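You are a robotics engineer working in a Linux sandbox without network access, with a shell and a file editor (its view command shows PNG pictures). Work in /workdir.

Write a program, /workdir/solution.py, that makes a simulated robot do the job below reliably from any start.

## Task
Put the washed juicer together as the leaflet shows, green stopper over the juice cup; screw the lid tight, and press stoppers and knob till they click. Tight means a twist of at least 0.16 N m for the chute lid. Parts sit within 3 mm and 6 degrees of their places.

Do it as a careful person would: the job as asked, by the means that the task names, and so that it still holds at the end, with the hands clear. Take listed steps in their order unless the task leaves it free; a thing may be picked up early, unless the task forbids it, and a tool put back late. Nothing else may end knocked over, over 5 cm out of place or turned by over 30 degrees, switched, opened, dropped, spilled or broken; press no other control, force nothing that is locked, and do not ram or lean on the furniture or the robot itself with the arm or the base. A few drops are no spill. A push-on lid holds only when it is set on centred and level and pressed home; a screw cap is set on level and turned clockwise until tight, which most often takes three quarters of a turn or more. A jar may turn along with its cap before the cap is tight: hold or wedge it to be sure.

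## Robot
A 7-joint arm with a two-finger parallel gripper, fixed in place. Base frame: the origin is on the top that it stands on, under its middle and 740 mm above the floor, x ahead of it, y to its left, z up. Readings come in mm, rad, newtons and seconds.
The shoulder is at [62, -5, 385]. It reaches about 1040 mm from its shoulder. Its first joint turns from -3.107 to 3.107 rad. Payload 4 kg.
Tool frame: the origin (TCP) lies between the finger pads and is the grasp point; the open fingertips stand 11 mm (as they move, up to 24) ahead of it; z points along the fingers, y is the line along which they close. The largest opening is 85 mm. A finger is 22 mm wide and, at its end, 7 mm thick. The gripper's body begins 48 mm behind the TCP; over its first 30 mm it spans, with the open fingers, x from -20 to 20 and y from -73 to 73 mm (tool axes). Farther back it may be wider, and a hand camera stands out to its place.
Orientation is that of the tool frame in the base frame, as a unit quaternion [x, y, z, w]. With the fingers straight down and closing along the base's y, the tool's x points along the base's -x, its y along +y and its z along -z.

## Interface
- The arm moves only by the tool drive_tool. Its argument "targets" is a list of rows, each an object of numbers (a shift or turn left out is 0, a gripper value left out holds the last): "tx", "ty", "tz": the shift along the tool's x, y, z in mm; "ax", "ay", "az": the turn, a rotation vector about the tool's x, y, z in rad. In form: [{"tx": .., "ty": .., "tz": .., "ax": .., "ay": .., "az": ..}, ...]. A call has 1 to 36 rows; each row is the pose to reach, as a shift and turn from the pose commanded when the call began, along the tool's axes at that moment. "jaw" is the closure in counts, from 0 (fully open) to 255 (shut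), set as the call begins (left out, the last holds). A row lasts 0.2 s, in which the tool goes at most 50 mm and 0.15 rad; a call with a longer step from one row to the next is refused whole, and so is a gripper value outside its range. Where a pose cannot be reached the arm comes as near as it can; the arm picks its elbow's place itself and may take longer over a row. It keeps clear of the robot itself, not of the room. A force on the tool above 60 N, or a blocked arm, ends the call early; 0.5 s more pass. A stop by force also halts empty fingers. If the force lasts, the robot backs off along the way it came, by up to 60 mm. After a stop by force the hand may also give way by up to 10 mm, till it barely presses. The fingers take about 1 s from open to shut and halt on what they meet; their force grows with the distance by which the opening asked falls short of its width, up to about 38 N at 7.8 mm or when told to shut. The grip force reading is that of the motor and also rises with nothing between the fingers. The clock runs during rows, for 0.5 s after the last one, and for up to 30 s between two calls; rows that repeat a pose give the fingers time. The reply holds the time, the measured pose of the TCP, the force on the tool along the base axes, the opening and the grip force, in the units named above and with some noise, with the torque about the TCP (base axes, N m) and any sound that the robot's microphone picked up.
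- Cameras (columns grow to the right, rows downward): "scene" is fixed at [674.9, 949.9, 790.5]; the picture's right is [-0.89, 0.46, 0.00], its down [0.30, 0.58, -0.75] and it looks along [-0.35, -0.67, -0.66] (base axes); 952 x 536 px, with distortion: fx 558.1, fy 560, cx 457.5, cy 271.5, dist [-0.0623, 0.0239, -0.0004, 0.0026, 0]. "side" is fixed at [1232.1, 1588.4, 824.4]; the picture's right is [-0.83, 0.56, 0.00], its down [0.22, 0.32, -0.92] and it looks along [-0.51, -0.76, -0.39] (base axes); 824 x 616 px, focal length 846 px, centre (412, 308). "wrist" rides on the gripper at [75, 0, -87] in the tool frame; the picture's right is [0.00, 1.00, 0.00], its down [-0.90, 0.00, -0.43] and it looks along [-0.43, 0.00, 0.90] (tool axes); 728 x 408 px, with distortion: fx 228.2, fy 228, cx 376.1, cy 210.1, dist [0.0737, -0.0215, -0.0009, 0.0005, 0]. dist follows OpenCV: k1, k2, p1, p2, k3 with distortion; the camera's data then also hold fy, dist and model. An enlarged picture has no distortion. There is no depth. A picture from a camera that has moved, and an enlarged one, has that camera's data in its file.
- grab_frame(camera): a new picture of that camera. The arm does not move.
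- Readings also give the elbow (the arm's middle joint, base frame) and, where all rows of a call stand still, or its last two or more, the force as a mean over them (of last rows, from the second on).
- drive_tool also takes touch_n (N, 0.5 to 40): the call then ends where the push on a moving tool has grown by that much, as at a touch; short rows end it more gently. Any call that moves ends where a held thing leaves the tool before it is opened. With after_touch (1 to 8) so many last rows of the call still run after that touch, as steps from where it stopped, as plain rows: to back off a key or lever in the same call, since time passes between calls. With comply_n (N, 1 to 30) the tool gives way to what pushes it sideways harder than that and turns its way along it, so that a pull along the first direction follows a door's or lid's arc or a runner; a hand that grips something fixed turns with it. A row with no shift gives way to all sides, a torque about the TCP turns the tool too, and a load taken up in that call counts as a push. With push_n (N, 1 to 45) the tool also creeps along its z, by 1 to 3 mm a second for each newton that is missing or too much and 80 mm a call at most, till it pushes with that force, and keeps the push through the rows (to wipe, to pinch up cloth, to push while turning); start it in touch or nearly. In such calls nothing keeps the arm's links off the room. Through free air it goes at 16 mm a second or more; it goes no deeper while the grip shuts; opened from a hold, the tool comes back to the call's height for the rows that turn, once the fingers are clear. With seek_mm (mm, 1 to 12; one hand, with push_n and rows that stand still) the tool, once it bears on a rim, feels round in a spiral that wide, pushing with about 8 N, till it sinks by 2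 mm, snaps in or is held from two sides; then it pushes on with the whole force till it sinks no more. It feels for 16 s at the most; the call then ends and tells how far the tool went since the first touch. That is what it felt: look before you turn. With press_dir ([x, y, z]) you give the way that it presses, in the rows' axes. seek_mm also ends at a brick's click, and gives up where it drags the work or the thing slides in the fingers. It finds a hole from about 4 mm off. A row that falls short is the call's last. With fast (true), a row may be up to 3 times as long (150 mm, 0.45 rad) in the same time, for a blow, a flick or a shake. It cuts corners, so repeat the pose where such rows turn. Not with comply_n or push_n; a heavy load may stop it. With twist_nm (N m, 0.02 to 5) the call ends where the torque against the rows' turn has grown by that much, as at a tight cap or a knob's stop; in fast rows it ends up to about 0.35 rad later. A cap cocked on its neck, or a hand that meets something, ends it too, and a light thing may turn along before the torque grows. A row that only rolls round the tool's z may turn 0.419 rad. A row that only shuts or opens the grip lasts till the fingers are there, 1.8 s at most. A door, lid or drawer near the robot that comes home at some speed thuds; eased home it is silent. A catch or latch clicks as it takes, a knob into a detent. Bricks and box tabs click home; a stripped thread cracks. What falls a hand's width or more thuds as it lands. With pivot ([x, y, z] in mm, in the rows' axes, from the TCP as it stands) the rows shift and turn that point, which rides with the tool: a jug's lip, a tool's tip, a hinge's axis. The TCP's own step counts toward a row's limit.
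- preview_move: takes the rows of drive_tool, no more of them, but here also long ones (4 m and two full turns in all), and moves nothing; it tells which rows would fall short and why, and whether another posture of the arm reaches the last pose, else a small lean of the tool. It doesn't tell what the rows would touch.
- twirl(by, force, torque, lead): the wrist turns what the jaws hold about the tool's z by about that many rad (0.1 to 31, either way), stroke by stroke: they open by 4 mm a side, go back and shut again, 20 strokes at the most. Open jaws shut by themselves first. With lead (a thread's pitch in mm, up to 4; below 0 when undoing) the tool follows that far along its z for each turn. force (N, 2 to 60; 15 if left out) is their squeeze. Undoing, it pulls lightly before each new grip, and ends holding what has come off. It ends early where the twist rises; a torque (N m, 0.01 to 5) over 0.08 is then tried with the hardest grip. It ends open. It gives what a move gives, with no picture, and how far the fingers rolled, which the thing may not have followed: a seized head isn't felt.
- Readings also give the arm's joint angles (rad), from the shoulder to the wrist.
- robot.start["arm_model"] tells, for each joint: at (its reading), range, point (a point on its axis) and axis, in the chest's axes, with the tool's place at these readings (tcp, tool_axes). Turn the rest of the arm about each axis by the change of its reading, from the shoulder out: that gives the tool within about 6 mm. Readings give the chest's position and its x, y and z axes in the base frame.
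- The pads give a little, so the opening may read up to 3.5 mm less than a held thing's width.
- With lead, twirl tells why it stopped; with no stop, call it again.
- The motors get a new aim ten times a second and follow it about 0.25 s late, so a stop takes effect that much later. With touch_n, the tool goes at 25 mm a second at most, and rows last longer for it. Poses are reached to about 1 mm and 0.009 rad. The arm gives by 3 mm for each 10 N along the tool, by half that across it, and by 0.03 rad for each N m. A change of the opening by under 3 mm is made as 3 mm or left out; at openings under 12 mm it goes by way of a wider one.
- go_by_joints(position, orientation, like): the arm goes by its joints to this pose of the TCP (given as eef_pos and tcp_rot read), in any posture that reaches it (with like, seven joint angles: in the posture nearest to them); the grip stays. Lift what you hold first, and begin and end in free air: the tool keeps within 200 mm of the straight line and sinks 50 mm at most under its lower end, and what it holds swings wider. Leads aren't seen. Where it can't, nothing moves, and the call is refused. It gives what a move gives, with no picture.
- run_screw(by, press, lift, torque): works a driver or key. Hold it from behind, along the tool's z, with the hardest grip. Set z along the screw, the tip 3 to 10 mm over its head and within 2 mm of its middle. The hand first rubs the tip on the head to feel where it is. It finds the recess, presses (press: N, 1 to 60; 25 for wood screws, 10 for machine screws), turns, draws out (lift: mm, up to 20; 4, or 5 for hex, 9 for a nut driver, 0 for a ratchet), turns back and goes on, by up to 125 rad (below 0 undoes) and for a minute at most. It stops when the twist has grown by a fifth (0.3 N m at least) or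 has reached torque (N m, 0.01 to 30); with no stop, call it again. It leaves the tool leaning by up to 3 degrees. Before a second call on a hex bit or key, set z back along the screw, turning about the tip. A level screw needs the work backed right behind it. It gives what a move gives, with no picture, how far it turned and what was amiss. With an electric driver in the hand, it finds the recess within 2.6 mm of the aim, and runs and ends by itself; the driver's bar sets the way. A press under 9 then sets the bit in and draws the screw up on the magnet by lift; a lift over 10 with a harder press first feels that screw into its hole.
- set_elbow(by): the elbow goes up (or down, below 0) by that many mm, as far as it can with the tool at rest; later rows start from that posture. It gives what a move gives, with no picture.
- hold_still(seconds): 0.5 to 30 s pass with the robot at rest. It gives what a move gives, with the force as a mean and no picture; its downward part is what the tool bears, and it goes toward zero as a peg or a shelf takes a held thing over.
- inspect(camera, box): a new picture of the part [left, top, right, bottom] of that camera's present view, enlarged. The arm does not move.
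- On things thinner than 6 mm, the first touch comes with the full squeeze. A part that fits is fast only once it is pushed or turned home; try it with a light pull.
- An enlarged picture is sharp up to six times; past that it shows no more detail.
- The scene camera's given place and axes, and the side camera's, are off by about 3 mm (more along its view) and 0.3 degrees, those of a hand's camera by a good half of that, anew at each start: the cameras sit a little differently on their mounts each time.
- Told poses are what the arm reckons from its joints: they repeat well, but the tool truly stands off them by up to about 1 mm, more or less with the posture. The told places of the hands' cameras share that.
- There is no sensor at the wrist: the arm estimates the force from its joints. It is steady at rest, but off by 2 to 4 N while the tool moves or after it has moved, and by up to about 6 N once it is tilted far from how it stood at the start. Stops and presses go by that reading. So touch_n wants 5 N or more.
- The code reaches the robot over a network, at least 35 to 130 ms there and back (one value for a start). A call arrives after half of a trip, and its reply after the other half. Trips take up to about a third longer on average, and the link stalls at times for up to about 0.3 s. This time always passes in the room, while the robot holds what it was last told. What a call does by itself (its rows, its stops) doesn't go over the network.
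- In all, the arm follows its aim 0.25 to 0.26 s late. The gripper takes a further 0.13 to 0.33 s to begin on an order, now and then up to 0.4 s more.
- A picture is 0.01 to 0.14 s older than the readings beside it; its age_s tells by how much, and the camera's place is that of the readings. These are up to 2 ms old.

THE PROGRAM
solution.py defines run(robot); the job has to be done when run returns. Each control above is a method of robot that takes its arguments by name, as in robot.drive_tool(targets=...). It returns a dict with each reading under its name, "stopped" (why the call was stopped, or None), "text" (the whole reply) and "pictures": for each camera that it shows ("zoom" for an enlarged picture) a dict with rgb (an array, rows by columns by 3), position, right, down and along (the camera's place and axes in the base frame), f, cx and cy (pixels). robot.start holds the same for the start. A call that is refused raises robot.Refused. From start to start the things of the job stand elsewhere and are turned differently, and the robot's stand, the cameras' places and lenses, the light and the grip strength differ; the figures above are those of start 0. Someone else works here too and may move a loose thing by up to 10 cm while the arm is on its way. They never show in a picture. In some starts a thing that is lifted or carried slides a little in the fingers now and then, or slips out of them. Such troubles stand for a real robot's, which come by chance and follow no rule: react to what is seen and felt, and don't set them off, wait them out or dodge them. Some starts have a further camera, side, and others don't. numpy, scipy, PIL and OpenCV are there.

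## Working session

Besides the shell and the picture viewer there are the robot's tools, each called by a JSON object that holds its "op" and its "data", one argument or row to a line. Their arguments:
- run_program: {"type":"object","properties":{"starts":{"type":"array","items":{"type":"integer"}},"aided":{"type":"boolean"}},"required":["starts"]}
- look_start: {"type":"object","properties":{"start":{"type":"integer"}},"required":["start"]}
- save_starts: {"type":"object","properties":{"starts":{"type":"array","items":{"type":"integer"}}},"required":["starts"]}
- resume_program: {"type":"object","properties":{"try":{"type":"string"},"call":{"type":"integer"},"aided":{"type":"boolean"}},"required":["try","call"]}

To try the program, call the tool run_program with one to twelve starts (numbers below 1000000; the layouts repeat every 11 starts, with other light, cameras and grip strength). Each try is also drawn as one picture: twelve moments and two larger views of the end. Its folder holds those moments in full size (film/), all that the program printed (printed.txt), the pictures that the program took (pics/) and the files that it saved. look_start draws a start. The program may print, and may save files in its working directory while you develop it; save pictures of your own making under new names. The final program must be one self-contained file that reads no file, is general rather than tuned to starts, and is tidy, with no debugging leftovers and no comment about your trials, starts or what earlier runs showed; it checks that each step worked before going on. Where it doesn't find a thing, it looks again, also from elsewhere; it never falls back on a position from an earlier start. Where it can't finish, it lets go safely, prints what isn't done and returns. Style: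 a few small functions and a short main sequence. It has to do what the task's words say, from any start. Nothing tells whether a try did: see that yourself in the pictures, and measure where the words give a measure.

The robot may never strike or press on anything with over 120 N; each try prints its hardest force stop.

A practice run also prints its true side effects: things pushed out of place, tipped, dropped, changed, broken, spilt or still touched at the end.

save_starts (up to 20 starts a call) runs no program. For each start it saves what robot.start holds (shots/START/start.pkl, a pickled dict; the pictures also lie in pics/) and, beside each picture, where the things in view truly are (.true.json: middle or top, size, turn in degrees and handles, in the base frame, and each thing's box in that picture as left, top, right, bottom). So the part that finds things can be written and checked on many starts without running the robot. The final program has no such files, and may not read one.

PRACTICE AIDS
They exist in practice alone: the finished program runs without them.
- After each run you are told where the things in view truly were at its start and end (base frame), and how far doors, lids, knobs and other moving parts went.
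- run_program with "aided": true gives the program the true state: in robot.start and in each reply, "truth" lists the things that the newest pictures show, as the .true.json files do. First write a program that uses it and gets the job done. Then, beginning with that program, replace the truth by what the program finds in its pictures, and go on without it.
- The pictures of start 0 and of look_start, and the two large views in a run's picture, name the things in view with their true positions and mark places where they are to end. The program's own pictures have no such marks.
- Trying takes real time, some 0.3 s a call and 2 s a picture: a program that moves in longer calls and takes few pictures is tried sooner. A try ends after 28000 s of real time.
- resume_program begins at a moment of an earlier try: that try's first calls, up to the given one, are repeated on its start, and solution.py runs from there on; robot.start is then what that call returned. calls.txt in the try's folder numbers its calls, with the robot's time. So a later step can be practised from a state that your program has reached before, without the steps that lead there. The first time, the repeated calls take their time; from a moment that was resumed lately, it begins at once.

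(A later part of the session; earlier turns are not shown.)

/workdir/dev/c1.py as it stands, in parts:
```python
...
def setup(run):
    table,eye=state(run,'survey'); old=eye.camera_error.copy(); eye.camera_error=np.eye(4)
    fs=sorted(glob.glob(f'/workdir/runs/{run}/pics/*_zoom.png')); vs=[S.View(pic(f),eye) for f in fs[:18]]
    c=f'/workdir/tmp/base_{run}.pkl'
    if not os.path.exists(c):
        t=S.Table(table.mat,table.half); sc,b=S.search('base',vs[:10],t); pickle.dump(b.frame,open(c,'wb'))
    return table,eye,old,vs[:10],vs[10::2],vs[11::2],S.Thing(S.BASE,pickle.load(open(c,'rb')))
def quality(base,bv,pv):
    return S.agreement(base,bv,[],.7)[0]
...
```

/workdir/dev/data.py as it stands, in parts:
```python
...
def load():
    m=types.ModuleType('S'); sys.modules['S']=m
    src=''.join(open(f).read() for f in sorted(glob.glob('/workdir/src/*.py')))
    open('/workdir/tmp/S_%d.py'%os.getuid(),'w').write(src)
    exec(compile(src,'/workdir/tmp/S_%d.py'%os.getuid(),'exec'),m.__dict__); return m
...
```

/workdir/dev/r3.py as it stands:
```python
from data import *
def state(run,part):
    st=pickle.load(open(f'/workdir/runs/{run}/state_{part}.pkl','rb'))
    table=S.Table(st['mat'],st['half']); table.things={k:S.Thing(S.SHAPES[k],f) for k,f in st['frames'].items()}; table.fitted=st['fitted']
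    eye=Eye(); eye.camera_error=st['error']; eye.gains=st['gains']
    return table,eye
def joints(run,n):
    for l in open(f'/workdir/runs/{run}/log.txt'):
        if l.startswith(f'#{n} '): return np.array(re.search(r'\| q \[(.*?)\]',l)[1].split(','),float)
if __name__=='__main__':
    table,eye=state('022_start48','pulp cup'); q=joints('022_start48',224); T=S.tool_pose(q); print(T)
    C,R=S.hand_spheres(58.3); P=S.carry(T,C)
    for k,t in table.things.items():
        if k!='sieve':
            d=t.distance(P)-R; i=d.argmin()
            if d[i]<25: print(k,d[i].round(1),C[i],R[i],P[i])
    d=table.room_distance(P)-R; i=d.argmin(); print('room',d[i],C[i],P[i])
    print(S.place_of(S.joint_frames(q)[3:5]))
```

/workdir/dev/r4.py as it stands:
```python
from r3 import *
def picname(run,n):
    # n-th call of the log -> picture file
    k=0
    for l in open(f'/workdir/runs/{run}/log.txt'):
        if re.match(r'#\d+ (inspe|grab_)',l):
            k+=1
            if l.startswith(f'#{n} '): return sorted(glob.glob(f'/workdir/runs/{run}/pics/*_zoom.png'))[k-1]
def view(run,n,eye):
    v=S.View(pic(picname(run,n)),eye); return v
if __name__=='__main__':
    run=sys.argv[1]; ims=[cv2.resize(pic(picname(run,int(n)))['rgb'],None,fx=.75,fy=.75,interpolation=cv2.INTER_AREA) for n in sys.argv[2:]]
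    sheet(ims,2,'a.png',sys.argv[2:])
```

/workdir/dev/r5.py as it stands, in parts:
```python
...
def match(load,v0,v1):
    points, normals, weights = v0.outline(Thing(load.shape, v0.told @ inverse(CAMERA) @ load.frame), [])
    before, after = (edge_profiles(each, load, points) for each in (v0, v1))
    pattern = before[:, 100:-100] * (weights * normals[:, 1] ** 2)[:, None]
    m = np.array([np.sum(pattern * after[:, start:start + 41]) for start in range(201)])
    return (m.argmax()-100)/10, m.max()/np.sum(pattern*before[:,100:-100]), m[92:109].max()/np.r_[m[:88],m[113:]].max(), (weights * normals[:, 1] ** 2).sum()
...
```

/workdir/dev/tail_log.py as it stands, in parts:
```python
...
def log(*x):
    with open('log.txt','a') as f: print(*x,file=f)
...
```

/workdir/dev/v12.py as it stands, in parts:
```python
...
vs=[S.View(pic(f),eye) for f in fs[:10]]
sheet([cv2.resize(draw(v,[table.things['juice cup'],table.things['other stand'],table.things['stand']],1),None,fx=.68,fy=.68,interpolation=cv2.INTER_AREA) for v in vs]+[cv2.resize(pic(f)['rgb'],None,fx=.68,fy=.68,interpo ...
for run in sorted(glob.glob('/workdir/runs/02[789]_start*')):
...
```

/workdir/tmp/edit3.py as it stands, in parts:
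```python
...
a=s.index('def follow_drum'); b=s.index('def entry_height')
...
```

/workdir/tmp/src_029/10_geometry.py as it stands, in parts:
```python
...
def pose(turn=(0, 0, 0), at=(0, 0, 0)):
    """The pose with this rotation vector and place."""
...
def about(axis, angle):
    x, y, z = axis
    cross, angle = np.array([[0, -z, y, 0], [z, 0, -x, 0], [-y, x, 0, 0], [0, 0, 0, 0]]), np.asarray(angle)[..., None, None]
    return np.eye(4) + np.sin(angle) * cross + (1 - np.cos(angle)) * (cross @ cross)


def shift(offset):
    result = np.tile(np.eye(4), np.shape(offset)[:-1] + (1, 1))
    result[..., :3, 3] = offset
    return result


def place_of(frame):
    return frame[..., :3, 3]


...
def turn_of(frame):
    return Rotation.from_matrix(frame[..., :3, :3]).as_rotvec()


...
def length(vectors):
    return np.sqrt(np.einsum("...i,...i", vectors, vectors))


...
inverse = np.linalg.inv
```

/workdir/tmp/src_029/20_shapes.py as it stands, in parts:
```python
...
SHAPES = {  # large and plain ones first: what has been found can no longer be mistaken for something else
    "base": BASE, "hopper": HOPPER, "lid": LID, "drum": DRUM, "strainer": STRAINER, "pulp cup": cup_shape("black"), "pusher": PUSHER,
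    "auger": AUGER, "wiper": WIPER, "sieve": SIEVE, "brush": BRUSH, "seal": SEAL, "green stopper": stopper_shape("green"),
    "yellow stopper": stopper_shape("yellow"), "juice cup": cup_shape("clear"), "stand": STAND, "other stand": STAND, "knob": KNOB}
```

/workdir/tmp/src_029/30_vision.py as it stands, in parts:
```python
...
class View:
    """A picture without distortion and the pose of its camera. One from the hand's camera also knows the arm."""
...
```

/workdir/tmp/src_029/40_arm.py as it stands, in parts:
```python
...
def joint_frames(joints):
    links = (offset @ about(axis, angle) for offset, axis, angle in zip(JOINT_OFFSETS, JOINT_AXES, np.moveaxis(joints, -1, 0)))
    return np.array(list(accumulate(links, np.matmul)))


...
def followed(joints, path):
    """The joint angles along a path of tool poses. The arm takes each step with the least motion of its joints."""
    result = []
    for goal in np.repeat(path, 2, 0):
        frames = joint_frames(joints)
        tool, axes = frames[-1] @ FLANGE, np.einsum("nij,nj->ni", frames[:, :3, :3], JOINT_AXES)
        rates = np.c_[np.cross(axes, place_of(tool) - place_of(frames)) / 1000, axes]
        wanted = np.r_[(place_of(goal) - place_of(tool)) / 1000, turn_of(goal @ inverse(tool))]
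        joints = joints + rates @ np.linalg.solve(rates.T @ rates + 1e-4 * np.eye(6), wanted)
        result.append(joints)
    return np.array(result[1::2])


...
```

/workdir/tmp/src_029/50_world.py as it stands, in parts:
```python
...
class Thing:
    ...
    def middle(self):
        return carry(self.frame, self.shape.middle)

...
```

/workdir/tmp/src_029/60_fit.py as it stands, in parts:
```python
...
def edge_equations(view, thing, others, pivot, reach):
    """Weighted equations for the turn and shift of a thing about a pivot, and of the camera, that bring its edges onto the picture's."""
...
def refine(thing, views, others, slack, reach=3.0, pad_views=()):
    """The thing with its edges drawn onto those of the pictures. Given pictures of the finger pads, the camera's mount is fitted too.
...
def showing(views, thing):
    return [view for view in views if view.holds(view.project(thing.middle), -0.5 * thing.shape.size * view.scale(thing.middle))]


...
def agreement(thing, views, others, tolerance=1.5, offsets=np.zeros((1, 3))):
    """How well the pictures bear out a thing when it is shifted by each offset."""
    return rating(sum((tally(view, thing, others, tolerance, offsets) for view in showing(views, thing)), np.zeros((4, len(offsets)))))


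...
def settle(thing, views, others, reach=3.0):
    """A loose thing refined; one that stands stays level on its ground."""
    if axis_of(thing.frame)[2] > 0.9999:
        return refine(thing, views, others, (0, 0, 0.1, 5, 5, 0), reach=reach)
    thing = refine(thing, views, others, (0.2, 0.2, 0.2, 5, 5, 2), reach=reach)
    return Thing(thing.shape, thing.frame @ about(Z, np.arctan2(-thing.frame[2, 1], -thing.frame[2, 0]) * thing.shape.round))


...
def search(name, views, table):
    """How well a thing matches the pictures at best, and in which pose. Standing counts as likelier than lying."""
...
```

```bash
cd /workdir && cat > dev/c3.py <<'E'
from c1 import *
run=sys.argv[1]
table,eye,old,sv,bv,pv,b0=setup(run); views=sv+bv
d=pickle.load(open(f'/workdir/runs/{run}/load_01.pkl','rb')); tr=d['truth']; 
print([ (k,v) for k,v in tr.items() if 'base' in k] if isinstance(tr,dict) else [t for t in tr if 'base' in t['name']])
b=S.settle(b0,views,[])
class Z0:  # pads switched off
    pass
ee=S.edge_equations
def noPads(view,thing,*a): 
    e=ee(view,thing,*a); return e*0 if thing.shape is S.PADS else e
for name,f,sl in (('pads',ee,1),('nopads',noPads,1),('nopads loose',noPads,4),('pads loose',ee,4)):
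    S.edge_equations=f; S.MOUNT_SLACK=np.array([.003,.003,.003,2,2,3])*sl
    eye.camera_error=np.eye(4); c=b
    for i in range(3): c=S.refine(c,views,[],(0,0,.1,5,5,0),6,pv)
    print(name,quality(c,bv,pv).round(2),S.place_of(c.frame),(S.turn_of(eye.camera_error)*1000).round(1),S.place_of(eye.camera_error).round(1),np.array([S.agreement(c,[v],[],.7)[0] for v in S.showing(views,c)]))
    print('   singles',np.array([S.place_of(S.refine(c,[v],[],(0,0,.1,9,9,0),5).frame)[:2]-S.place_of(c.frame)[:2] for v in S.showing(views,c)]).round(1).tolist())
E
export OMP_NUM_THREADS=1 OPENBLAS_NUM_THREADS=1; cd dev; timeout 250 python3 c3.py 029_start105; timeout 250 python3 c3.py 029_start103; head -40 ../runs/029_start105/log.txt | cut -c1-250
```

```text
[]
pads 0.45 [424.41 -75.37  12.  ] [1.5 2.7 0.6] [ 0.9  0.  -0.9] [0.56 0.58 0.55 0.33 0.52 0.32 0.32 0.5 ]
   singles [[-0.3, -0.2], [0.1, 0.3], [0.0, -0.2], [0.8, -0.2], [0.1, 0.2], [0.0, 1.5], [-0.3, 1.5], [-0.1, -0.7]]
nopads 0.49 [424.4 -75.   12. ] [2.  7.1 1.5] [-0.9  0.5 -1.5] [0.57 0.58 0.52 0.34 0.54 0.37 0.42 0.49]
   singles [[-0.3, -0.2], [0.1, 0.2], [0.0, -0.5], [0.7, -0.5], [-0.3, 0.2], [0.2, 1.5], [0.0, 0.8], [0.2, -0.6]]
nopads loose 0.49 [424.42 -74.96  12.  ] [1.6 7.8 1.9] [-1.3  0.3 -1.5] [0.57 0.59 0.52 0.34 0.54 0.37 0.43 0.48]
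   singles [[-0.3, -0.2], [0.1, 0.1], [0.0, -0.5], [0.7, -0.5], [-0.4, 0.2], [0.2, 1.5], [0.1, 0.7], [0.2, -0.6]]
pads loose 0.45 [424.42 -75.37  12.  ] [1.5 2.7 0.6] [ 0.9  0.  -0.9] [0.56 0.58 0.55 0.33 0.52 0.32 0.32 0.5 ]
   singles [[-0.3, -0.2], [0.1, 0.3], [0.0, -0.2], [0.8, -0.2], [0.1, 0.2], [0.0, 1.5], [-0.3, 1.5], [-0.1, -0.7]]
[]
pads 0.55 [353.3 -74.6  12. ] [-1.6 -2.   3.9] [ 1.4 -0.7  1. ] [0.58 0.48 0.58 0.36 0.55 0.44 0.49 0.55]
   singles [[0.1, -0.5], [-0.3, -0.2], [-0.0, -0.1], [-0.3, 0.7], [-0.1, 0.0], [0.3, 0.0], [-0.2, 0.2], [-0.0, 0.1]]
nopads 0.55 [353.31 -74.58  12.  ] [-1.3 -2.7  4.5] [ 1.5 -0.6  1.2] [0.59 0.49 0.57 0.35 0.55 0.44 0.5  0.55]
   singles [[0.0, -0.3], [-0.2, -0.1], [0.0, -0.1], [-0.2, 0.7], [-0.1, -0.0], [0.3, 0.0], [-0.2, 0.2], [-0.1, 0.1]]
nopads loose 0.55 [353.31 -74.58  12.  ] [-1.3 -2.7  4.6] [ 1.5 -0.6  1.2] [0.59 0.49 0.57 0.35 0.54 0.44 0.5  0.55]
   singles [[0.0, -0.3], [-0.2, -0.1], [0.0, -0.1], [-0.2, 0.7], [-0.1, -0.0], [0.3, 0.0], [-0.2, 0.2], [-0.1, 0.1]]
pads loose 0.55 [353.3 -74.6  12. ] [-1.6 -2.   3.9] [ 1.4 -0.7  1. ] [0.58 0.48 0.58 0.36 0.55 0.44 0.49 0.55]
   singles [[0.1, -0.5], [-0.3, -0.2], [-0.0, -0.1], [-0.3, 0.7], [-0.1, 0.0], [0.3, 0.0], [-0.2, 0.2], [-0.0, 0.1]]
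#1 drive targets=7 fast=True t 2.6 | p [108.0, -371.8, 397.4] | F [2.1, 0.2, -1.5] | T [-0.09, 0.32, 0.08] | w 85.2 | gf 0.1 | q [-1.171, -0.038, 0.145, 1.99, 0.204, 0.885, -1.162] | 
#2 inspe box=[257, 88, 518, 235]  
#3 drive targets=5 fast=True t 4.6 | p [263.5, -421.9, 402.9] | F [-0.3, -2.1, -0.5] | T [0.21, -0.17, -0.11] | w 85.2 | gf 0.1 | q [-0.934, 0.49, 0.082, 1.253, 0.183, 1.541, -1.346] | 
#4 inspe box=[242, 90, 501, 235]  
#5 drive targets=5 fast=True t 6.6 | p [241.3, -238.8, 403.3] | F [0.4, -3.1, -0.2] | T [0.43, -0.07, 0.15] | w 85.2 | gf 0.1 | q [-0.733, -0.14, 0.0, 2.03, 0.213, 1.079, -1.731] | 
#6 inspe box=[257, 87, 518, 234]  
#7 drive targets=5 fast=True t 8.6 | p [422.5, -262.6, 402.9] | F [0.8, -2.3, -1.7] | T [0.25, -0.05, 0.1] | w 85.2 | gf 0.1 | q [-0.581, 0.513, -0.075, 1.22, 0.164, 1.644, -1.829] | 
#8 inspe box=[241, 90, 500, 235]  
#9 drive targets=5 fast=True t 10.4 | p [466.2, -116.9, 407.8] | F [0.1, -2.0, -1.1] | T [0.16, -0.15, 0.0] | w 85.2 | gf 0.2 | q [-0.234, 0.382, -0.133, 1.405, 0.234, 1.508, -2.286] | 
#10 inspe box=[248, 88, 511, 235]  
#11 drive targets=3 fast=True t 11.9 | p [544.5, -112.5, 406.7] | F [-0.2, -1.6, -2.5] | T [0.27, -0.31, 0.32] | w 85.2 | gf 0.0 | q [-0.295, 0.6, -0.14, 1.04, 0.077, 1.674, -2.161] | 
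#12 inspe box=[242, 90, 502, 236]  
#13 drive targets=3 fast=True t 13.4 | p [559.9, 4.5, 410.9] | F [0.7, -1.8, -0.7] | T [0.34, -0.11, 0.03] | w 85.2 | gf 0.1 | q [-0.051, 0.468, -0.168, 1.241, 0.145, 1.438, -2.482] | 
#14 inspe box=[251, 89, 513, 236]  
#15 drive targets=3 fast=True t 15.0 | p [629.7, -8.4, 397.5] | F [-2.5, -2.1, -0.9] | T [0.16, -0.59, 0.1] | w 85.2 | gf 0.1 | q [-0.216, 0.649, -0.209, 0.997, -0.061, 1.485, -2.293] | 
#16 inspe box=[244, 92, 502, 236]  
#17 drive targets=13 fast=True t 18.6 | p [670.2, 171.1, 399.2] | F [-1.8, -2.7, 0.1] | T [0.44, -0.58, -0.07] | w 85.2 | gf 0.1 | q [0.009, 0.726, -0.691, 0.99, 0.565, 1.354, -0.108] | 
#18 drive targets=3 fast=True t 19.8 | p [674.1, 192.6, 403.4] | F [-1.1, -2.5, -2.1] | T [0.24, -0.42, 0.11] | w 85.2 | gf 0.0 | q [0.031, 0.757, -0.77, 0.951, 0.651, 1.384, 0.157] | 
#19 inspe box=[235, 89, 497, 235]  
#20 drive targets=3 fast=True t 21.4 | p [752.8, 143.4, 390.0] | F [-0.8, 0.6, 0.1] | T [0.0, -0.23, 0.02] | w 85.2 | gf 0.1 | q [-0.215, 0.92, -0.902, 0.794, 0.461, 1.269, 0.419] | 
#21 inspe box=[243, 86, 506, 234]  
#22 drive targets=8 fast=True t 49.0 | p [470.2, -67.6, 316.9] | F [2.1, -2.2, -0.5] | T [0.32, 0.33, 0.1] | w 85.2 | gf 0.0 | q [-0.648, 0.616, -0.862, 1.55, 0.468, 1.386, 0.482] | 
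#23 inspe box=[219, 48, 526, 220]  
#24 inspe box=[254, 218, 499, 355]  
#25 set_e by=200 t 51.1 | p [470.2, -67.2, 317.2] | F [-0.1, -1.0, -1.4] | T [0.12, -0.18, 0.18] | w 85.2 | gf 0.0 | q [-0.358, 0.49, -0.353, 1.562, 0.209, 1.3, 0.73] | out of reach, approached as far as the arm can row 1 | 
#26 drive targets=9 fast=True t 53.9 | p [390.1, -39.6, 315.3] | F [0.7, -0.8, -0.5] | T [0.38, -0.08, 0.02] | w 85.2 | gf 0.0 | q [0.777, 0.065, 0.798, 2.166, 0.164, 0.77, -0.878] | 
#27 inspe box=[291, 111, 466, 208]  
#28 inspe box=[254, 218, 499, 355]  
#29 drive targets=9 fast=True t 56.7 | p [383.5, -85.9, 317.4] | F [-1.6, 1.5, 1.0] | T [-0.2, -0.01, -0.03] | w 85.2 | gf 0.1 | q [0.588, 0.075, 1.011, 2.15, -0.232, 0.808, -1.803] | 
#30 inspe box=[227, 42, 535, 215]  
#31 inspe box=[254, 218, 499, 355]  
#32 drive targets=9 fast=True t 59.5 | p [469.7, -85.6, 316.9] | F [-1.0, -1.1, -0.1] | T [0.02, -0.27, 0.15] | w 85.2 | gf 0.0 | q [-0.175, 0.475, 0.049, 1.548, -0.017, 1.304, -0.546] | 
#33 inspe box=[272, 105, 467, 215]  
#34 inspe box=[254, 218, 499, 355]  
cam [ 1.   -0.01 -0.91] [1.38 2.11 0.79] [0.83 0.84 0.85] mat [450.94 179.01] [ -0.71 -50.91 -12.  ]
found base [424.52 -75.49  88.  ] [0. 0. 1.]
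found hopper [634.26 276.87  32.  ] [0. 0. 1.]
found lid [541.84 132.77  68.  ] [0. 0. 1.]
found drum [ 112.87 -249.75   39.5 ] [0. 0. 1.]
found strainer [ 211.86 -375.66   51.5 ] [0. 0. 1.]
```

```bash
cd /workdir && grep -E "^(before|study|held|aim|doubtful \['|TROUBLE|measured)" runs/029_start105/log.txt | cut -c1-170 | head -120; cat dev/tail_log.py | head -60
```

```text
study knob [0.48] [631.99  45.85  21.45] [0. 0. 1.]
before knob 0.33 0.51 [2. 2. 0.] [631.99  45.85  21.45] [0. 0. 1.]
held knob correction [-3.08 -0.36 -0.25]
aim base [-0.04 -0.02  0.  ]
study knob [0.53] [471.96  48.28  30.45] [-0. -0.  1.]
measured knob [0.37 0.31 0.36 0.27] [-0.77 -0.93  0.38] [-0.91 -0.74  0.  ] tilt 1.2
aim knob [-0.5   1.13  0.03]
study brush [0.39] [802.5  105.51  59.81] [0. 0. 1.]
doubtful ['brush'] ['brush']
TROUBLE brush: the brush had moved
study brush [0.4] [802.09 105.2   60.  ] [0. 0. 1.]
before brush 0.35 0.4 [2. 4. 0.] [802.09 105.2   60.  ] [0. 0. 1.]
held brush correction [-0.32 -0.56  0.03]
aim base [-0.53 -0.73  0.01]
study brush [0.51] [ 298.7  -122.59   68.  ] [ 0. -0.  1.]
measured brush [0.56 0.46 0.56 0.4 ] [ 0.42 -0.05 -0.32] [-0.43  0.19  0.  ] tilt 0.5
study juice cup [0.54] [895.52  72.34  55.38] [-0.    0.01  1.  ]
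before juice cup 0.37 0.52 [1. 3. 0.] [895.52  72.34  54.71] [-0.    0.01  1.  ]
held juice cup correction [ 0.59 -0.05  0.33]
aim base [ 0.54  0.93 -0.  ]
study juice cup [0.49] [495.27  -4.88  62.5 ] [0. 0. 1.]
measured juice cup [0.39 0.33 0.37 0.39] [-0.1   0.16  0.08] [0.02 0.05 0.  ] tilt 0.1
study pulp cup [0.76] [ 103.99 -500.29   27.48] [-0.74 -0.67 -0.01]
before pulp cup 0.38 0.69 [1. 2. 0.] [ 103.99 -500.29   30.06] [-0.74 -0.67 -0.01]
held pulp cup correction [ 1.85 -0.21 -0.27]
study pulp cup [0.58] [ 445.99 -311.79   39.46] [-0.62 -0.78  0.03]
doubtful ['auger'] ['auger']
TROUBLE pulp cup: the auger had moved
study pulp cup [0.59] [ 445.57 -311.15   39.04] [-0.62 -0.78  0.02]
doubtful ['auger'] ['auger']
TROUBLE pulp cup: the auger had moved
study pulp cup [0.55] [ 444.56 -309.59   40.18] [-0.63 -0.78  0.06]
doubtful ['auger'] ['auger']
TROUBLE pulp cup: the auger had moved
study pulp cup [0.61] [ 445.85 -311.65   39.4 ] [-0.63 -0.78  0.04]
doubtful ['auger'] ['auger']
TROUBLE pulp cup: the auger had moved
study pulp cup [0.6] [ 445.49 -311.45   38.4 ] [-0.62 -0.78  0.02]
doubtful ['auger'] ['auger']
TROUBLE pulp cup: the auger had moved
study pulp cup [0.6] [ 446.13 -312.08   40.39] [-0.62 -0.78  0.02]
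before pulp cup 0.38 0.55 [-1.  3.  0.] [ 446.13 -312.08   40.94] [-0.62 -0.78  0.02]
held pulp cup correction [-0.25 -0.43 -0.07]
aim base [-1.96 -0.59 -0.02]
study pulp cup [0.65] [ 353.46 -144.49   61.97] [-0.   -0.08  1.  ]
measured pulp cup [0.32 0.41 0.44 0.34] [2.76 2.84 0.13] [ 2.22 -3.09  0.  ] tilt 3.8
study sieve [0.73] [820.22 190.59  21.93] [0.26 0.29 0.92]
before sieve 0.48 0.73 [-1.  1.  0.] [820.22 190.59  21.96] [0.26 0.29 0.92]
held sieve correction [ 1.3   0.12 -0.18]
study sieve [0.51] [ 447.24 -303.57   30.56] [0.01 0.   1.  ]
before sieve 0.34 0.68 [-1. -3.  0.] [ 447.24 -303.57   27.13] [0.01 0.   1.  ]
held sieve correction [-0.47 -0.56 -0.42]
aim juice cup [-0.74  0.26  0.03]
study sieve [0.73] [495.86  -5.45  98.4 ] [0. 0. 1.]
measured sieve [0.66 0.65 0.65 0.66] [-0.05 -0.67 -1.06] [ 0.18  0.21 -0.  ] tilt 0.3
study drum [0.69] [ 111.56 -249.6    37.81] [ 0.01 -0.    1.  ]
before drum 0.55 0.72 [-2.  0.  0.] [ 111.56 -249.6    40.11] [ 0.01 -0.    1.  ]
held drum correction [ 0.05 -0.26  0.1 ]
aim base [-0.48 -0.24  0.01]
study drum [0.6] [424.96 -76.38 153.13] [0. 0. 1.]
measured drum [0.48 0.48 0.32 0.48] [-0.33 -0.86 -2.09] [ 0.07  0.06 -1.71] tilt 0.1
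study yellow stopper [0.59] [ 641.64 -128.99   22.25] [-0.97 -0.25 -0.04]
doubtful ['yellow stopper'] ['yellow stopper']
TROUBLE yellow stopper: the yellow stopper had moved
study yellow stopper [0.53] [ 572.03 -146.14   19.16] [-0.22 -0.98  0.03]
before yellow stopper 0.28 0.54 [0. 3. 0.] [ 572.03 -146.14   20.96] [-0.22 -0.98  0.03]
held yellow stopper correction [ 1.54 -0.35  0.09]
aim drum [-3.1   3.82 -0.02]
study yellow stopper [0.65] [ 366.29 -132.45  163.06] [-0.01  0.01  1.  ]
measured yellow stopper [0.61 0.61 0.6  0.6 ] [ 0.41  0.01 -0.67] [-0.26  0.05  0.  ] tilt 0.3
aim yellow stopper [-0.62 -0.54  0.09]
study green stopper [0.64] [582.7  -84.25  21.47] [-0.35 -0.94  0.02]
before green stopper 0.48 0.61 [-1.  1.  0.] [582.7  -84.25  20.98] [-0.35 -0.94  0.02]
held green stopper correction [-1.87 -0.76  0.1 ]
aim drum [-0.19  2.21  0.01]
study green stopper [0.71] [483.75 -21.11 163.7 ] [-0. -0.  1.]
measured green stopper [0.62 0.62 0.6  0.57] [-0.08 -0.03 -0.75] [0.46 0.37 0.  ] tilt 0.6
aim green stopper [-0.65  0.4   0.05]
study seal [0.49] [ 670.11 -108.27   21.01] [0.01 0.01 1.  ]
before seal 0.2 0.47 [3. 1. 0.] [ 670.11 -108.27   22.14] [0.01 0.01 1.  ]
held seal correction [-0.22  0.54 -0.02]
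aim base [-0.43 -0.04  0.02]
study seal [0.55] [423.78 -75.44 137.7 ] [-0.  0.  1.]
measured seal [0.52 0.52 0.51 0.5 ] [-0.18  0.81 -0.18] [ 1.06 -1.32  0.  ] tilt 1.7
study wiper [0.59] [ 301.51 -272.81   43.82] [ 0.02 -0.01  1.  ]
before wiper 0.54 0.59 [ 2. -1.  0.] [ 301.51 -272.81   46.09] [ 0.02 -0.01  1.  ]
held wiper correction [0.62 0.9  0.09]
aim drum [-0.78  1.1  -0.09]
TROUBLE wiper: it does not go in
study wiper [0.59] [ 302.7  -273.7    44.13] [ 0.02 -0.01  1.  ]
before wiper 0.57 0.62 [ 1. -1.  0.] [ 302.7  -273.7    46.02] [ 0.02 -0.01  1.  ]
held wiper correction [0.35 0.95 0.  ]
aim drum [-0.27  1.33 -0.19]
study wiper [0.7] [425.9  -76.37 162.31] [0.   0.01 1.  ]
measured wiper [0.6  0.6  0.58 0.6 ] [ 0.99 -0.14 -1.42] [-0.29  0.41  0.  ] tilt 0.5
study strainer [0.68] [ 211.09 -375.86   50.94] [-0.    0.01  1.  ]
before strainer 0.68 0.68 [0. 0. 0.] [ 211.09 -375.86   51.79] [-0.    0.01  1.  ]
held strainer correction [-0.5  -0.37 -0.41]
aim drum [-1.04 -0.53 -0.03]
study strainer [0.56] [424.65 -77.21 169.86] [0.   0.01 1.  ]
measured strainer [0.44 0.45 0.43 0.46] [ 0.43  0.12 -0.45] [-0.2  -0.38 -0.  ] tilt 0.4
study auger [0.42] [ 515.01 -178.88   46.71] [0.03 0.04 1.  ]
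before auger 0.32 0.53 [3. 1. 0.] [ 515.01 -178.88   49.36] [0.03 0.04 1.  ]
held auger correction [-1.5  -0.49 -0.15]
aim base [ 0.34 -0.28  0.  ]
study auger [0.53] [425.12 -74.53 184.  ] [ 0. -0.  1.]
measured auger [0.48 0.44 0.48 0.47] [1.27 0.33 0.19] [ 0.58 -0.7  -0.  ] tilt 0.9
study lid [0.7] [541.63 132.58  67.16] [-0.    0.01  1.  ]
before lid 0.68 0.68 [0. 0. 0.] [541.63 132.58  68.76] [-0.    0.01  1.  ]
held lid correction [-0.47 -0.03 -0.15]
aim drum [0.07 0.01 0.  ]
study lid [0.64] [425.42 -76.15 229.38] [-0.01  0.01  1.  ]
measured lid [0.56 0.56 0.55 0.56] [ 0.56  0.02 -0.49] [-0.39  0.3  -0.  ] tilt 0.5
before lid 0.59 0.59 [0. 0. 0.] [425.53 -76.17 230.  ] [0. 0. 1.]
study lid [0.62] [425.52 -75.62 224.17] [-0.    0.01  1.  ]
measured lid [0.43 0.49 0.3  0.51] [ 1.08  0.41 -5.71] [-0.33  0.3   0.  ] tilt 0.4
study hopper [0.62] [632.52 276.07  29.38] [0.02 0.03 1.  ]
before hopper 0.35 0.56 [ 1. -2.  0.] [632.52 276.07  32.71] [0.02 0.03 1.  ]
TROUBLE hopper: the fingers closed to 0.0 mm
study hopper [0.62] [633.18 275.82  30.85] [-0.01  0.01  1.  ]

# ---- dev
import pickle, time, os
def log(*x):
    with open('log.txt','a') as f: print(*x,file=f)
np.set_printoptions(suppress=True,precision=2,linewidth=200)
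def dump(v): return dict(rgb=v.rgb,f=v.f,centre=v.centre,told=v.told,opening=v.opening)
_kept=[0]
def keep(kind,**d):
    _kept[0]+=1; pickle.dump(d,open(f'{kind}_{_kept[0]:02d}.pkl','wb')); log('kept',f'{kind}_{_kept[0]:02d}')
def brief(t):
    t=t.replace('\n',' | ')+' |'
    for k in ('elbow','chest position','chest axes',"joints allow a turn about the tool's z of",'tcp_rot'): t=re.sub(r'\| '+k+r': [^|]*','',t)
    for a,b in (('eef_pos','p'),('joint angles','q'),('grip_width','w'),('gripper_force','gf'),('torque','T'),('mean force','mF'),('force: ','F: '),(': ',' '),
                ("; the commanded pose now lies on the row's line, as far along as the tool got",''),('the force on the tool changed by as much as was asked','TOUCH')): t=t.replace(a,b)
    return t
KEY={'clear juice cup':'juice cup','black pulp cup':'pulp cup','green froth sieve':'sieve','juicer drum':'drum','orange shaft seal':'seal','grey wiper frame':'wiper','mesh strainer':'strainer','brown auger':'auger','red hopper':'hopper','black pusher':'pusher','mesh brush':'brush','green juice stopper':'green stopper','yellow pulp stopper':'yellow stopper','chute lid':'lid','speed knob':'knob','juicer motor base':'base'}
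class Spy:
    def __init__(s,r): s.r=r; s.start=r.start; s.Refused=r.Refused; s.n=0; s.watch=None; s.arm=None; s.true=None
    def resumed(s):
        s.start=dict(s.start); s.start.update({k:v for k,v in s.r.hold_still(seconds=.5).items() if k!='pictures'}); s.start['pictures']=s.r.grab_frame(camera='wrist')['pictures']; return s
    def __getattr__(s,k):
        def f(**kw):
            s.n+=1
            try: r=getattr(s.r,k)(**kw)
            except s.r.Refused as e:
                log(f'#{s.n} {k} REFUSED',e); raise
            o={a:(len(b) if a=='targets' else np.round(b,2) if a=='press_dir' else b) for a,b in kw.items() if a not in('position','orientation','like','camera')}
            extra=''
            if 'eef_pos' not in r and 'heard' in r['text']: log('SOUND',r['text'][:300])
            for t in r.get('truth') or []:
                if KEY.get(t['name'])==s.watch and k in('inspect','grab_frame'):
                    s.true=t; extra=f"TRUE {t['centre']} tilt {t['tilt']} yaw {t['yaw']}"
                    if s.arm and s.arm.load: extra+=f" true-believed in tool {carry(inverse(s.arm.tool),np.array(t['centre']))-s.arm.load.middle} tilt {57.3*angle_between(axis_of(s.arm.tool@s.arm.load.frame),Z):.1f}"
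            log(f'#{s.n}',k[:5],*[f'{a}={b}' for a,b in o.items()],brief(r['text']) if 'eef_pos' in r and k!='preview_move' else r['text'][:150].replace('\n',' ') if k=='preview_move' else '',extra)
            return r
        return f
def outside(robot,point,half=60,camera='scene'):
    p=robot.grab_frame(camera=camera)['pictures'][camera]; v=View(p); c=v.project(np.array(point,float)); h=half*v.scale(np.array(point,float))
    k=p['rgb'].shape[1]/p['rgb'].shape[0]
    return robot.inspect(camera=camera,box=[int(c[0]-h*k),int(c[1]-h),int(c[0]+h*k),int(c[1]+h)])
def save_state(arm,table,name):
    pickle.dump(dict(error=arm.camera_error,gains=arm.gains,mat=table.mat,half=table.half,frames={k:t.frame for k,t in table.things.items()},fitted=table.fitted,call=arm.robot.n),open(f'state_{name}.pkl','wb'))
    log('STATE',name,'call',arm.robot.n,'cpu',round(time.process_time()))
def restore(robot,path):
    r=Spy(robot).resumed(); arm=Arm(r); r.arm=arm; st=pickle.load(open(path,'rb')); arm.camera_error=st['error']; arm.gains=st['gains']
    table=Table(st['mat'],st.get('half',np.array([450.,180]))); table.things={k:Thing(SHAPES[k],f) for k,f in st['frames'].items()}; table.fitted=st['fitted']
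    return arm,table
```

```bash
cd /workdir && cat > dev/c4.py <<'E'
# bundle adjustment against the truth: mount error, joint offsets
from r4 import *
def collect(run):
    table,eye=state(run,'survey'); fs=sorted(glob.glob(f'/workdir/runs/{run}/pics/*_zoom.png')); k=0; q=None; w=85; out=[]; part=iter(list(S.PARTS)); name=None; gf=0
    for l in open(f'/workdir/runs/{run}/log.txt'):
        if l.startswith('STATE'): name=next(part,None)
        m=re.search(r'\| w ([\d.]+) \| gf ([-\d.]+) \| q \[(.*?)\]',l)
        if m: w=float(m[1]); gf=float(m[2]); q=np.array(m[3].split(','),float)
        if re.match(r'#\d+ (inspe|grab_)',l):
            k+=1; m=re.search(r'TRUE \[(.*?)\] tilt ([\d.]+)',l)
            if m and 'believed' not in l and float(m[2])<.6 and gf<3 and S.SHAPES[name].round and 'stopper' not in name and name not in('juice cup',):
                c=np.array(m[1].split(','),float); sh=S.SHAPES[name]
                if c[2]-sh.middle[2]>14: continue
                eye.opening=w; v=S.View(pic(fs[k-1]),eye); t=S.Thing(sh,S.shift(np.r_[c[:2],12]))
                if S.showing([v],t): out.append((name,v,t,q))
    return table,eye,out
def jac(v,q):
    F=S.joint_frames(q); ax=np.einsum('nij,nj->ni',F[:,:3,:3],S.JOINT_AXES); R=v.told[:3,:3]; c=v.told[:3,3]
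    return np.c_[ax@R,np.cross(ax,c-S.place_of(F))@R].T
def fit(eye,obs,slack):
    x=np.zeros(13); told=[v.told.copy() for _,v,_,_ in obs]; J=[jac(v,q) for _,v,_,q in obs]; eye.camera_error=np.eye(4)
    for step in list(np.geomspace(6,.5,12)):
        A=[]
        for (n,v,t,q),T,j in zip(obs,told,J):
            d=x[:6]+j@x[6:]; v.told=T@S.pose(d[:3],d[3:])
            e=S.edge_equations(v,t,[],S.shift(t.middle),step); A.append(np.c_[e[:,6:12],e[:,6:12]@j,e[:,12]])
        A=np.vstack(A); r=A[:,:13]*slack; x+=slack*np.linalg.solve(r.T@r+np.eye(13),r.T@A[:,13]-x/(slack+1e-12))
    res=np.array([S.place_of(S.refine(t,[v],[],(0,0,0,9,9,0),4).frame)[:2]-S.place_of(t.frame)[:2] for n,v,t,q in obs])
    for (n,v,t,q),T in zip(obs,told): v.told=T
    return x,res
if __name__=='__main__':
  for run in sys.argv[1:]:
    table,eye,obs=collect(run); print(run,len(obs),'run had',(S.turn_of(eye.camera_error)*1000).round(1),S.place_of(eye.camera_error).round(1))
    res=np.array([S.place_of(S.refine(t,[v],[],(0,0,0,9,9,0),5).frame)[:2]-S.place_of(t.frame)[:2] for n,v,t,q in obs]); print('  as run: rms',np.sqrt(np.mean(S.length(res)**2)).round(2),'median',np.median(S.length(res)).round(2))
    for nm,sl in (('mount',np.r_[[.005]*3,3,3,3,[0]*7]),('mount+joints',np.r_[[.005]*3,3,3,3,[.003]*7])):
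        x,res=fit(eye,obs,sl); print('  ',nm,(x[:3]*1000).round(1),x[3:6].round(1),(x[6:]*1000).round(1),'rms',np.sqrt(np.mean(S.length(res)**2)).round(2),'median',np.median(S.length(res)).round(2))
E
export OMP_NUM_THREADS=1 OPENBLAS_NUM_THREADS=1; cd dev; (timeout 500 python3 c4.py 029_start105 029_start99 > ../tmp/o1 2>&1 &) ; timeout 500 python3 c4.py 029_start103 028_start98; sleep 5; cat ../tmp/o1
```

```text
029_start103 34 run had [-1.5 -1.8  3.6] [ 1.3 -0.7  1. ]
  as run: rms 0.81 median 0.54
   mount [-3.3 -0.4 -0. ] [ 1.  -1.   0.8] [0. 0. 0. 0. 0. 0. 0.] rms 0.8 median 0.5
   mount+joints [-4.1 -0.5 -0.2] [ 1.3 -1.3  0.8] [ 1.7  0.9  1.6 -1.  -1.7  1.1  0.1] rms 0.68 median 0.34
028_start98 34 run had [ 1.1 -1.6 -0.6] [-2.2 -0.9  4. ]
  as run: rms 0.98 median 0.72
   mount [ 2.4 -2.3 -2.8] [-1.8 -0.4  4. ] [0. 0. 0. 0. 0. 0. 0.] rms 0.96 median 0.64
   mount+joints [ 0.4 -3.9 -2.5] [-1.7 -1.1  4.5] [ 1.3 -1.6  2.4  1.5 -1.  -0.8  0.3] rms 0.79 median 0.5
```

```bash
sleep 15; cat /workdir/tmp/o1
```

```text
029_start105 56 run had [1.4 2.1 0.8] [ 1.  -0.  -0.9]
  as run: rms 2.55 median 2.39
   mount [-1.1 -4.8 -3.6] [ 1.4 -0.   1.2] [0. 0. 0. 0. 0. 0. 0.] rms 2.29 median 1.68
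   mount+joints [ 0.7  1.8 -1.6] [ 1.   0.2 -0.9] [-11.4   4.  -11.8  -3.3  -0.5   4.8   0.8] rms 0.54 median 0.37
029_start99 34 run had [-1.2 -0.7  2.3] [ 0.7 -0.2  3.5]
  as run: rms 0.6 median 0.49
   mount [-0.8 -1.3 -1.3] [ 0.9 -0.2  3.8] [0. 0. 0. 0. 0. 0. 0.] rms 0.52 median 0.43
   mount+joints [-0.9 -1.9  1.3] [ 0.9 -0.2  3.7] [ 0.6  0.8  0.9 -1.5 -0.3  1.4 -0.5] rms 0.41 median 0.32
```

```bash
cd /workdir && cat > dev/c5.py <<'E'
# self-calibration with joint offsets, judged against the truth
from c4 import *
from multiprocessing import Pool
def first_views(run,eye):
    fs=sorted(glob.glob(f'/workdir/runs/{run}/pics/*_zoom.png')); out=[]; q=None
    for l in open(f'/workdir/runs/{run}/log.txt'):
        m=re.search(r'\| q \[(.*?)\]',l)
        if m: q=np.array(m[1].split(','),float)
        if re.match(r'#\d+ (inspe|grab_)',l):
            v=S.View(pic(fs[len(out)]),eye); v.J=jac(v,q); v.T=v.told.copy(); v.tool0=v.tool.copy(); out.append(v)
            if len(out)==18: return out
def place(vs,x):
    for v in vs:
        d=v.J@x[6:]; v.told=v.T@S.pose(d[:3],d[3:]); v.tool=v.told@S.inverse(S.CAMERA); v.arm.camera_error=S.pose(x[:3],x[3:6])
def bundle(things,views,pads,x,js,reach=6,n=12):
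    sl=np.r_[[.003]*3,2,2,3,[js]*7]; x=x.copy()
    for step in np.geomspace(reach,.5,n):
        place(views+pads,x); H=np.eye(13); g=-x/(sl+1e-12); new=[]
        for t in things:
            o=[u for u in things if u is not t]; A=[]; vs=S.showing(views,t)
            for v in vs:
                e=S.edge_equations(v,t,o,S.shift(t.middle),step); A.append(np.c_[e[:,:12],e[:,6:12]@v.J,e[:,12]])
            A=np.vstack(A); a=A[:,2:5]*[.1,5,5]; b=A[:,6:19]*sl; K=np.linalg.solve(a.T@a+np.eye(3),a.T@np.c_[b,A[:,19]])
            H+=b.T@b-b.T@a@K[:,:13]; g+=b.T@A[:,19]-b.T@a@K[:,13]; new.append(K)
        for v in pads:
            e=S.edge_equations(v,S.Thing(S.PADS,v.tool),[],np.eye(4),step); b=np.c_[e[:,6:12],np.zeros((len(e),7))]*sl; H+=b.T@b; g+=b.T@e[:,12]
        d=np.linalg.solve(H,g); x+=sl*d
        ch=[(K[:,13]-K[:,:13]@d)*[.1,5,5] for K in new]
        things=[S.Thing(t.shape,S.shift((c[1],c[2],0))@t.frame@S.about(S.Z,c[0])) for t,c in zip(things,ch)]
    place(views+pads,x); return x,things
def judge(obs,x):
    place([v for _,v,_,_ in obs],x)
    P=np.array([S.place_of(t.frame)[:2] for _,v,t,_ in obs]); res=np.zeros_like(P)
    for i in range(2):
        res=np.array([S.place_of(S.refine(S.Thing(t.shape,S.shift((*r,0))@t.frame),[v],[],(0,0,0,9,9,0),5).frame)[:2] for (n,v,t,q),r in zip(obs,res)])-P
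        A=np.zeros((len(P),2,3)); A[:,0,0]=A[:,1,1]=1; A[:,0,2]=-P[:,1]; A[:,1,2]=P[:,0]; A=A.reshape(-1,3); fitv=(A@np.linalg.lstsq(A,res.ravel(),rcond=None)[0]).reshape(-1,2); r=S.length(res-fitv); res=fitv
    return f'{np.median(r):.2f}/{np.percentile(r,90):.2f}'
def one(run):
    cv2.setNumThreads(1); table,eye,obs=collect(run); eye.opening=85.; vs=first_views(run,eye); views,pads=vs[:10]+vs[10::2],vs[11::2]
    for _,v,_,q in obs: v.J=jac(v,q); v.T=v.told.copy()
    x0=np.r_[S.turn_of(eye.camera_error),S.place_of(eye.camera_error),np.zeros(7)]; out=[run[4:],judge(obs,x0)]
    st=[t for k,t in table.things.items() if t.frame[2,2]>.9999 and S.showing(views,t) and k not in('juice cup','stand','other stand')]
    for js in (.002,.005):
        x1,(b,)=bundle([table.things['base']],views,pads,np.zeros(13),js); out+=[f'| js {js} base',judge(obs,x1)]
        x2,_=bundle([b]+st[1:],views,pads,x1,js,4,9); out+=['all',judge(obs,x2)]
    return ' '.join(out)+f' {(x2[6:]*1000).round(0)}'
if __name__=='__main__':
    with Pool(2) as p:
        for o in p.imap(one,sys.argv[1:]): print(o,flush=True)
E
export OMP_NUM_THREADS=1 OPENBLAS_NUM_THREADS=1; cd dev; time timeout 560 python3 c5.py 029_start105 028_start98 029_start99 029_start103 029_start100 029_start101
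```

```text
start105 1.75/3.44 | js 0.002 base 1.18/2.55 all 0.76/1.65 | js 0.005 base 0.71/1.10 all 0.63/0.95 [ -1.   4. -10.  -4.  -0.   5.   3.]
start98 0.46/0.89 | js 0.002 base 0.54/1.14 all 0.51/1.01 | js 0.005 base 0.64/1.34 all 0.51/1.08 [ 0.  1. -2. -1. -0.  0. -1.]
start99 0.23/0.49 | js 0.002 base 0.33/0.67 all 0.36/0.57 | js 0.005 base 0.35/0.68 all 0.34/0.59 [ 0. -1.  0.  1. -0. -1.  1.]
start103 0.48/0.91 | js 0.002 base 0.42/0.91 all 0.40/0.82 | js 0.005 base 0.50/0.94 all 0.44/0.83 [ 0.  1.  1. -1. -1.  1.  0.]
start100 0.33/0.49 | js 0.002 base 0.44/0.69 all 0.34/0.63 | js 0.005 base 0.44/0.70 all 0.35/0.63 [-0. -1. -0.  1. -0. -1.  0.]
start101 0.36/0.85 | js 0.002 base 0.48/0.93 all 0.38/0.77 | js 0.005 base 0.48/0.95 all 0.38/0.82 [ 0.  1.  0. -1. -0.  0.  0.]
real	1m31.039s
user	2m47.504s
sys	0m1.471s
```

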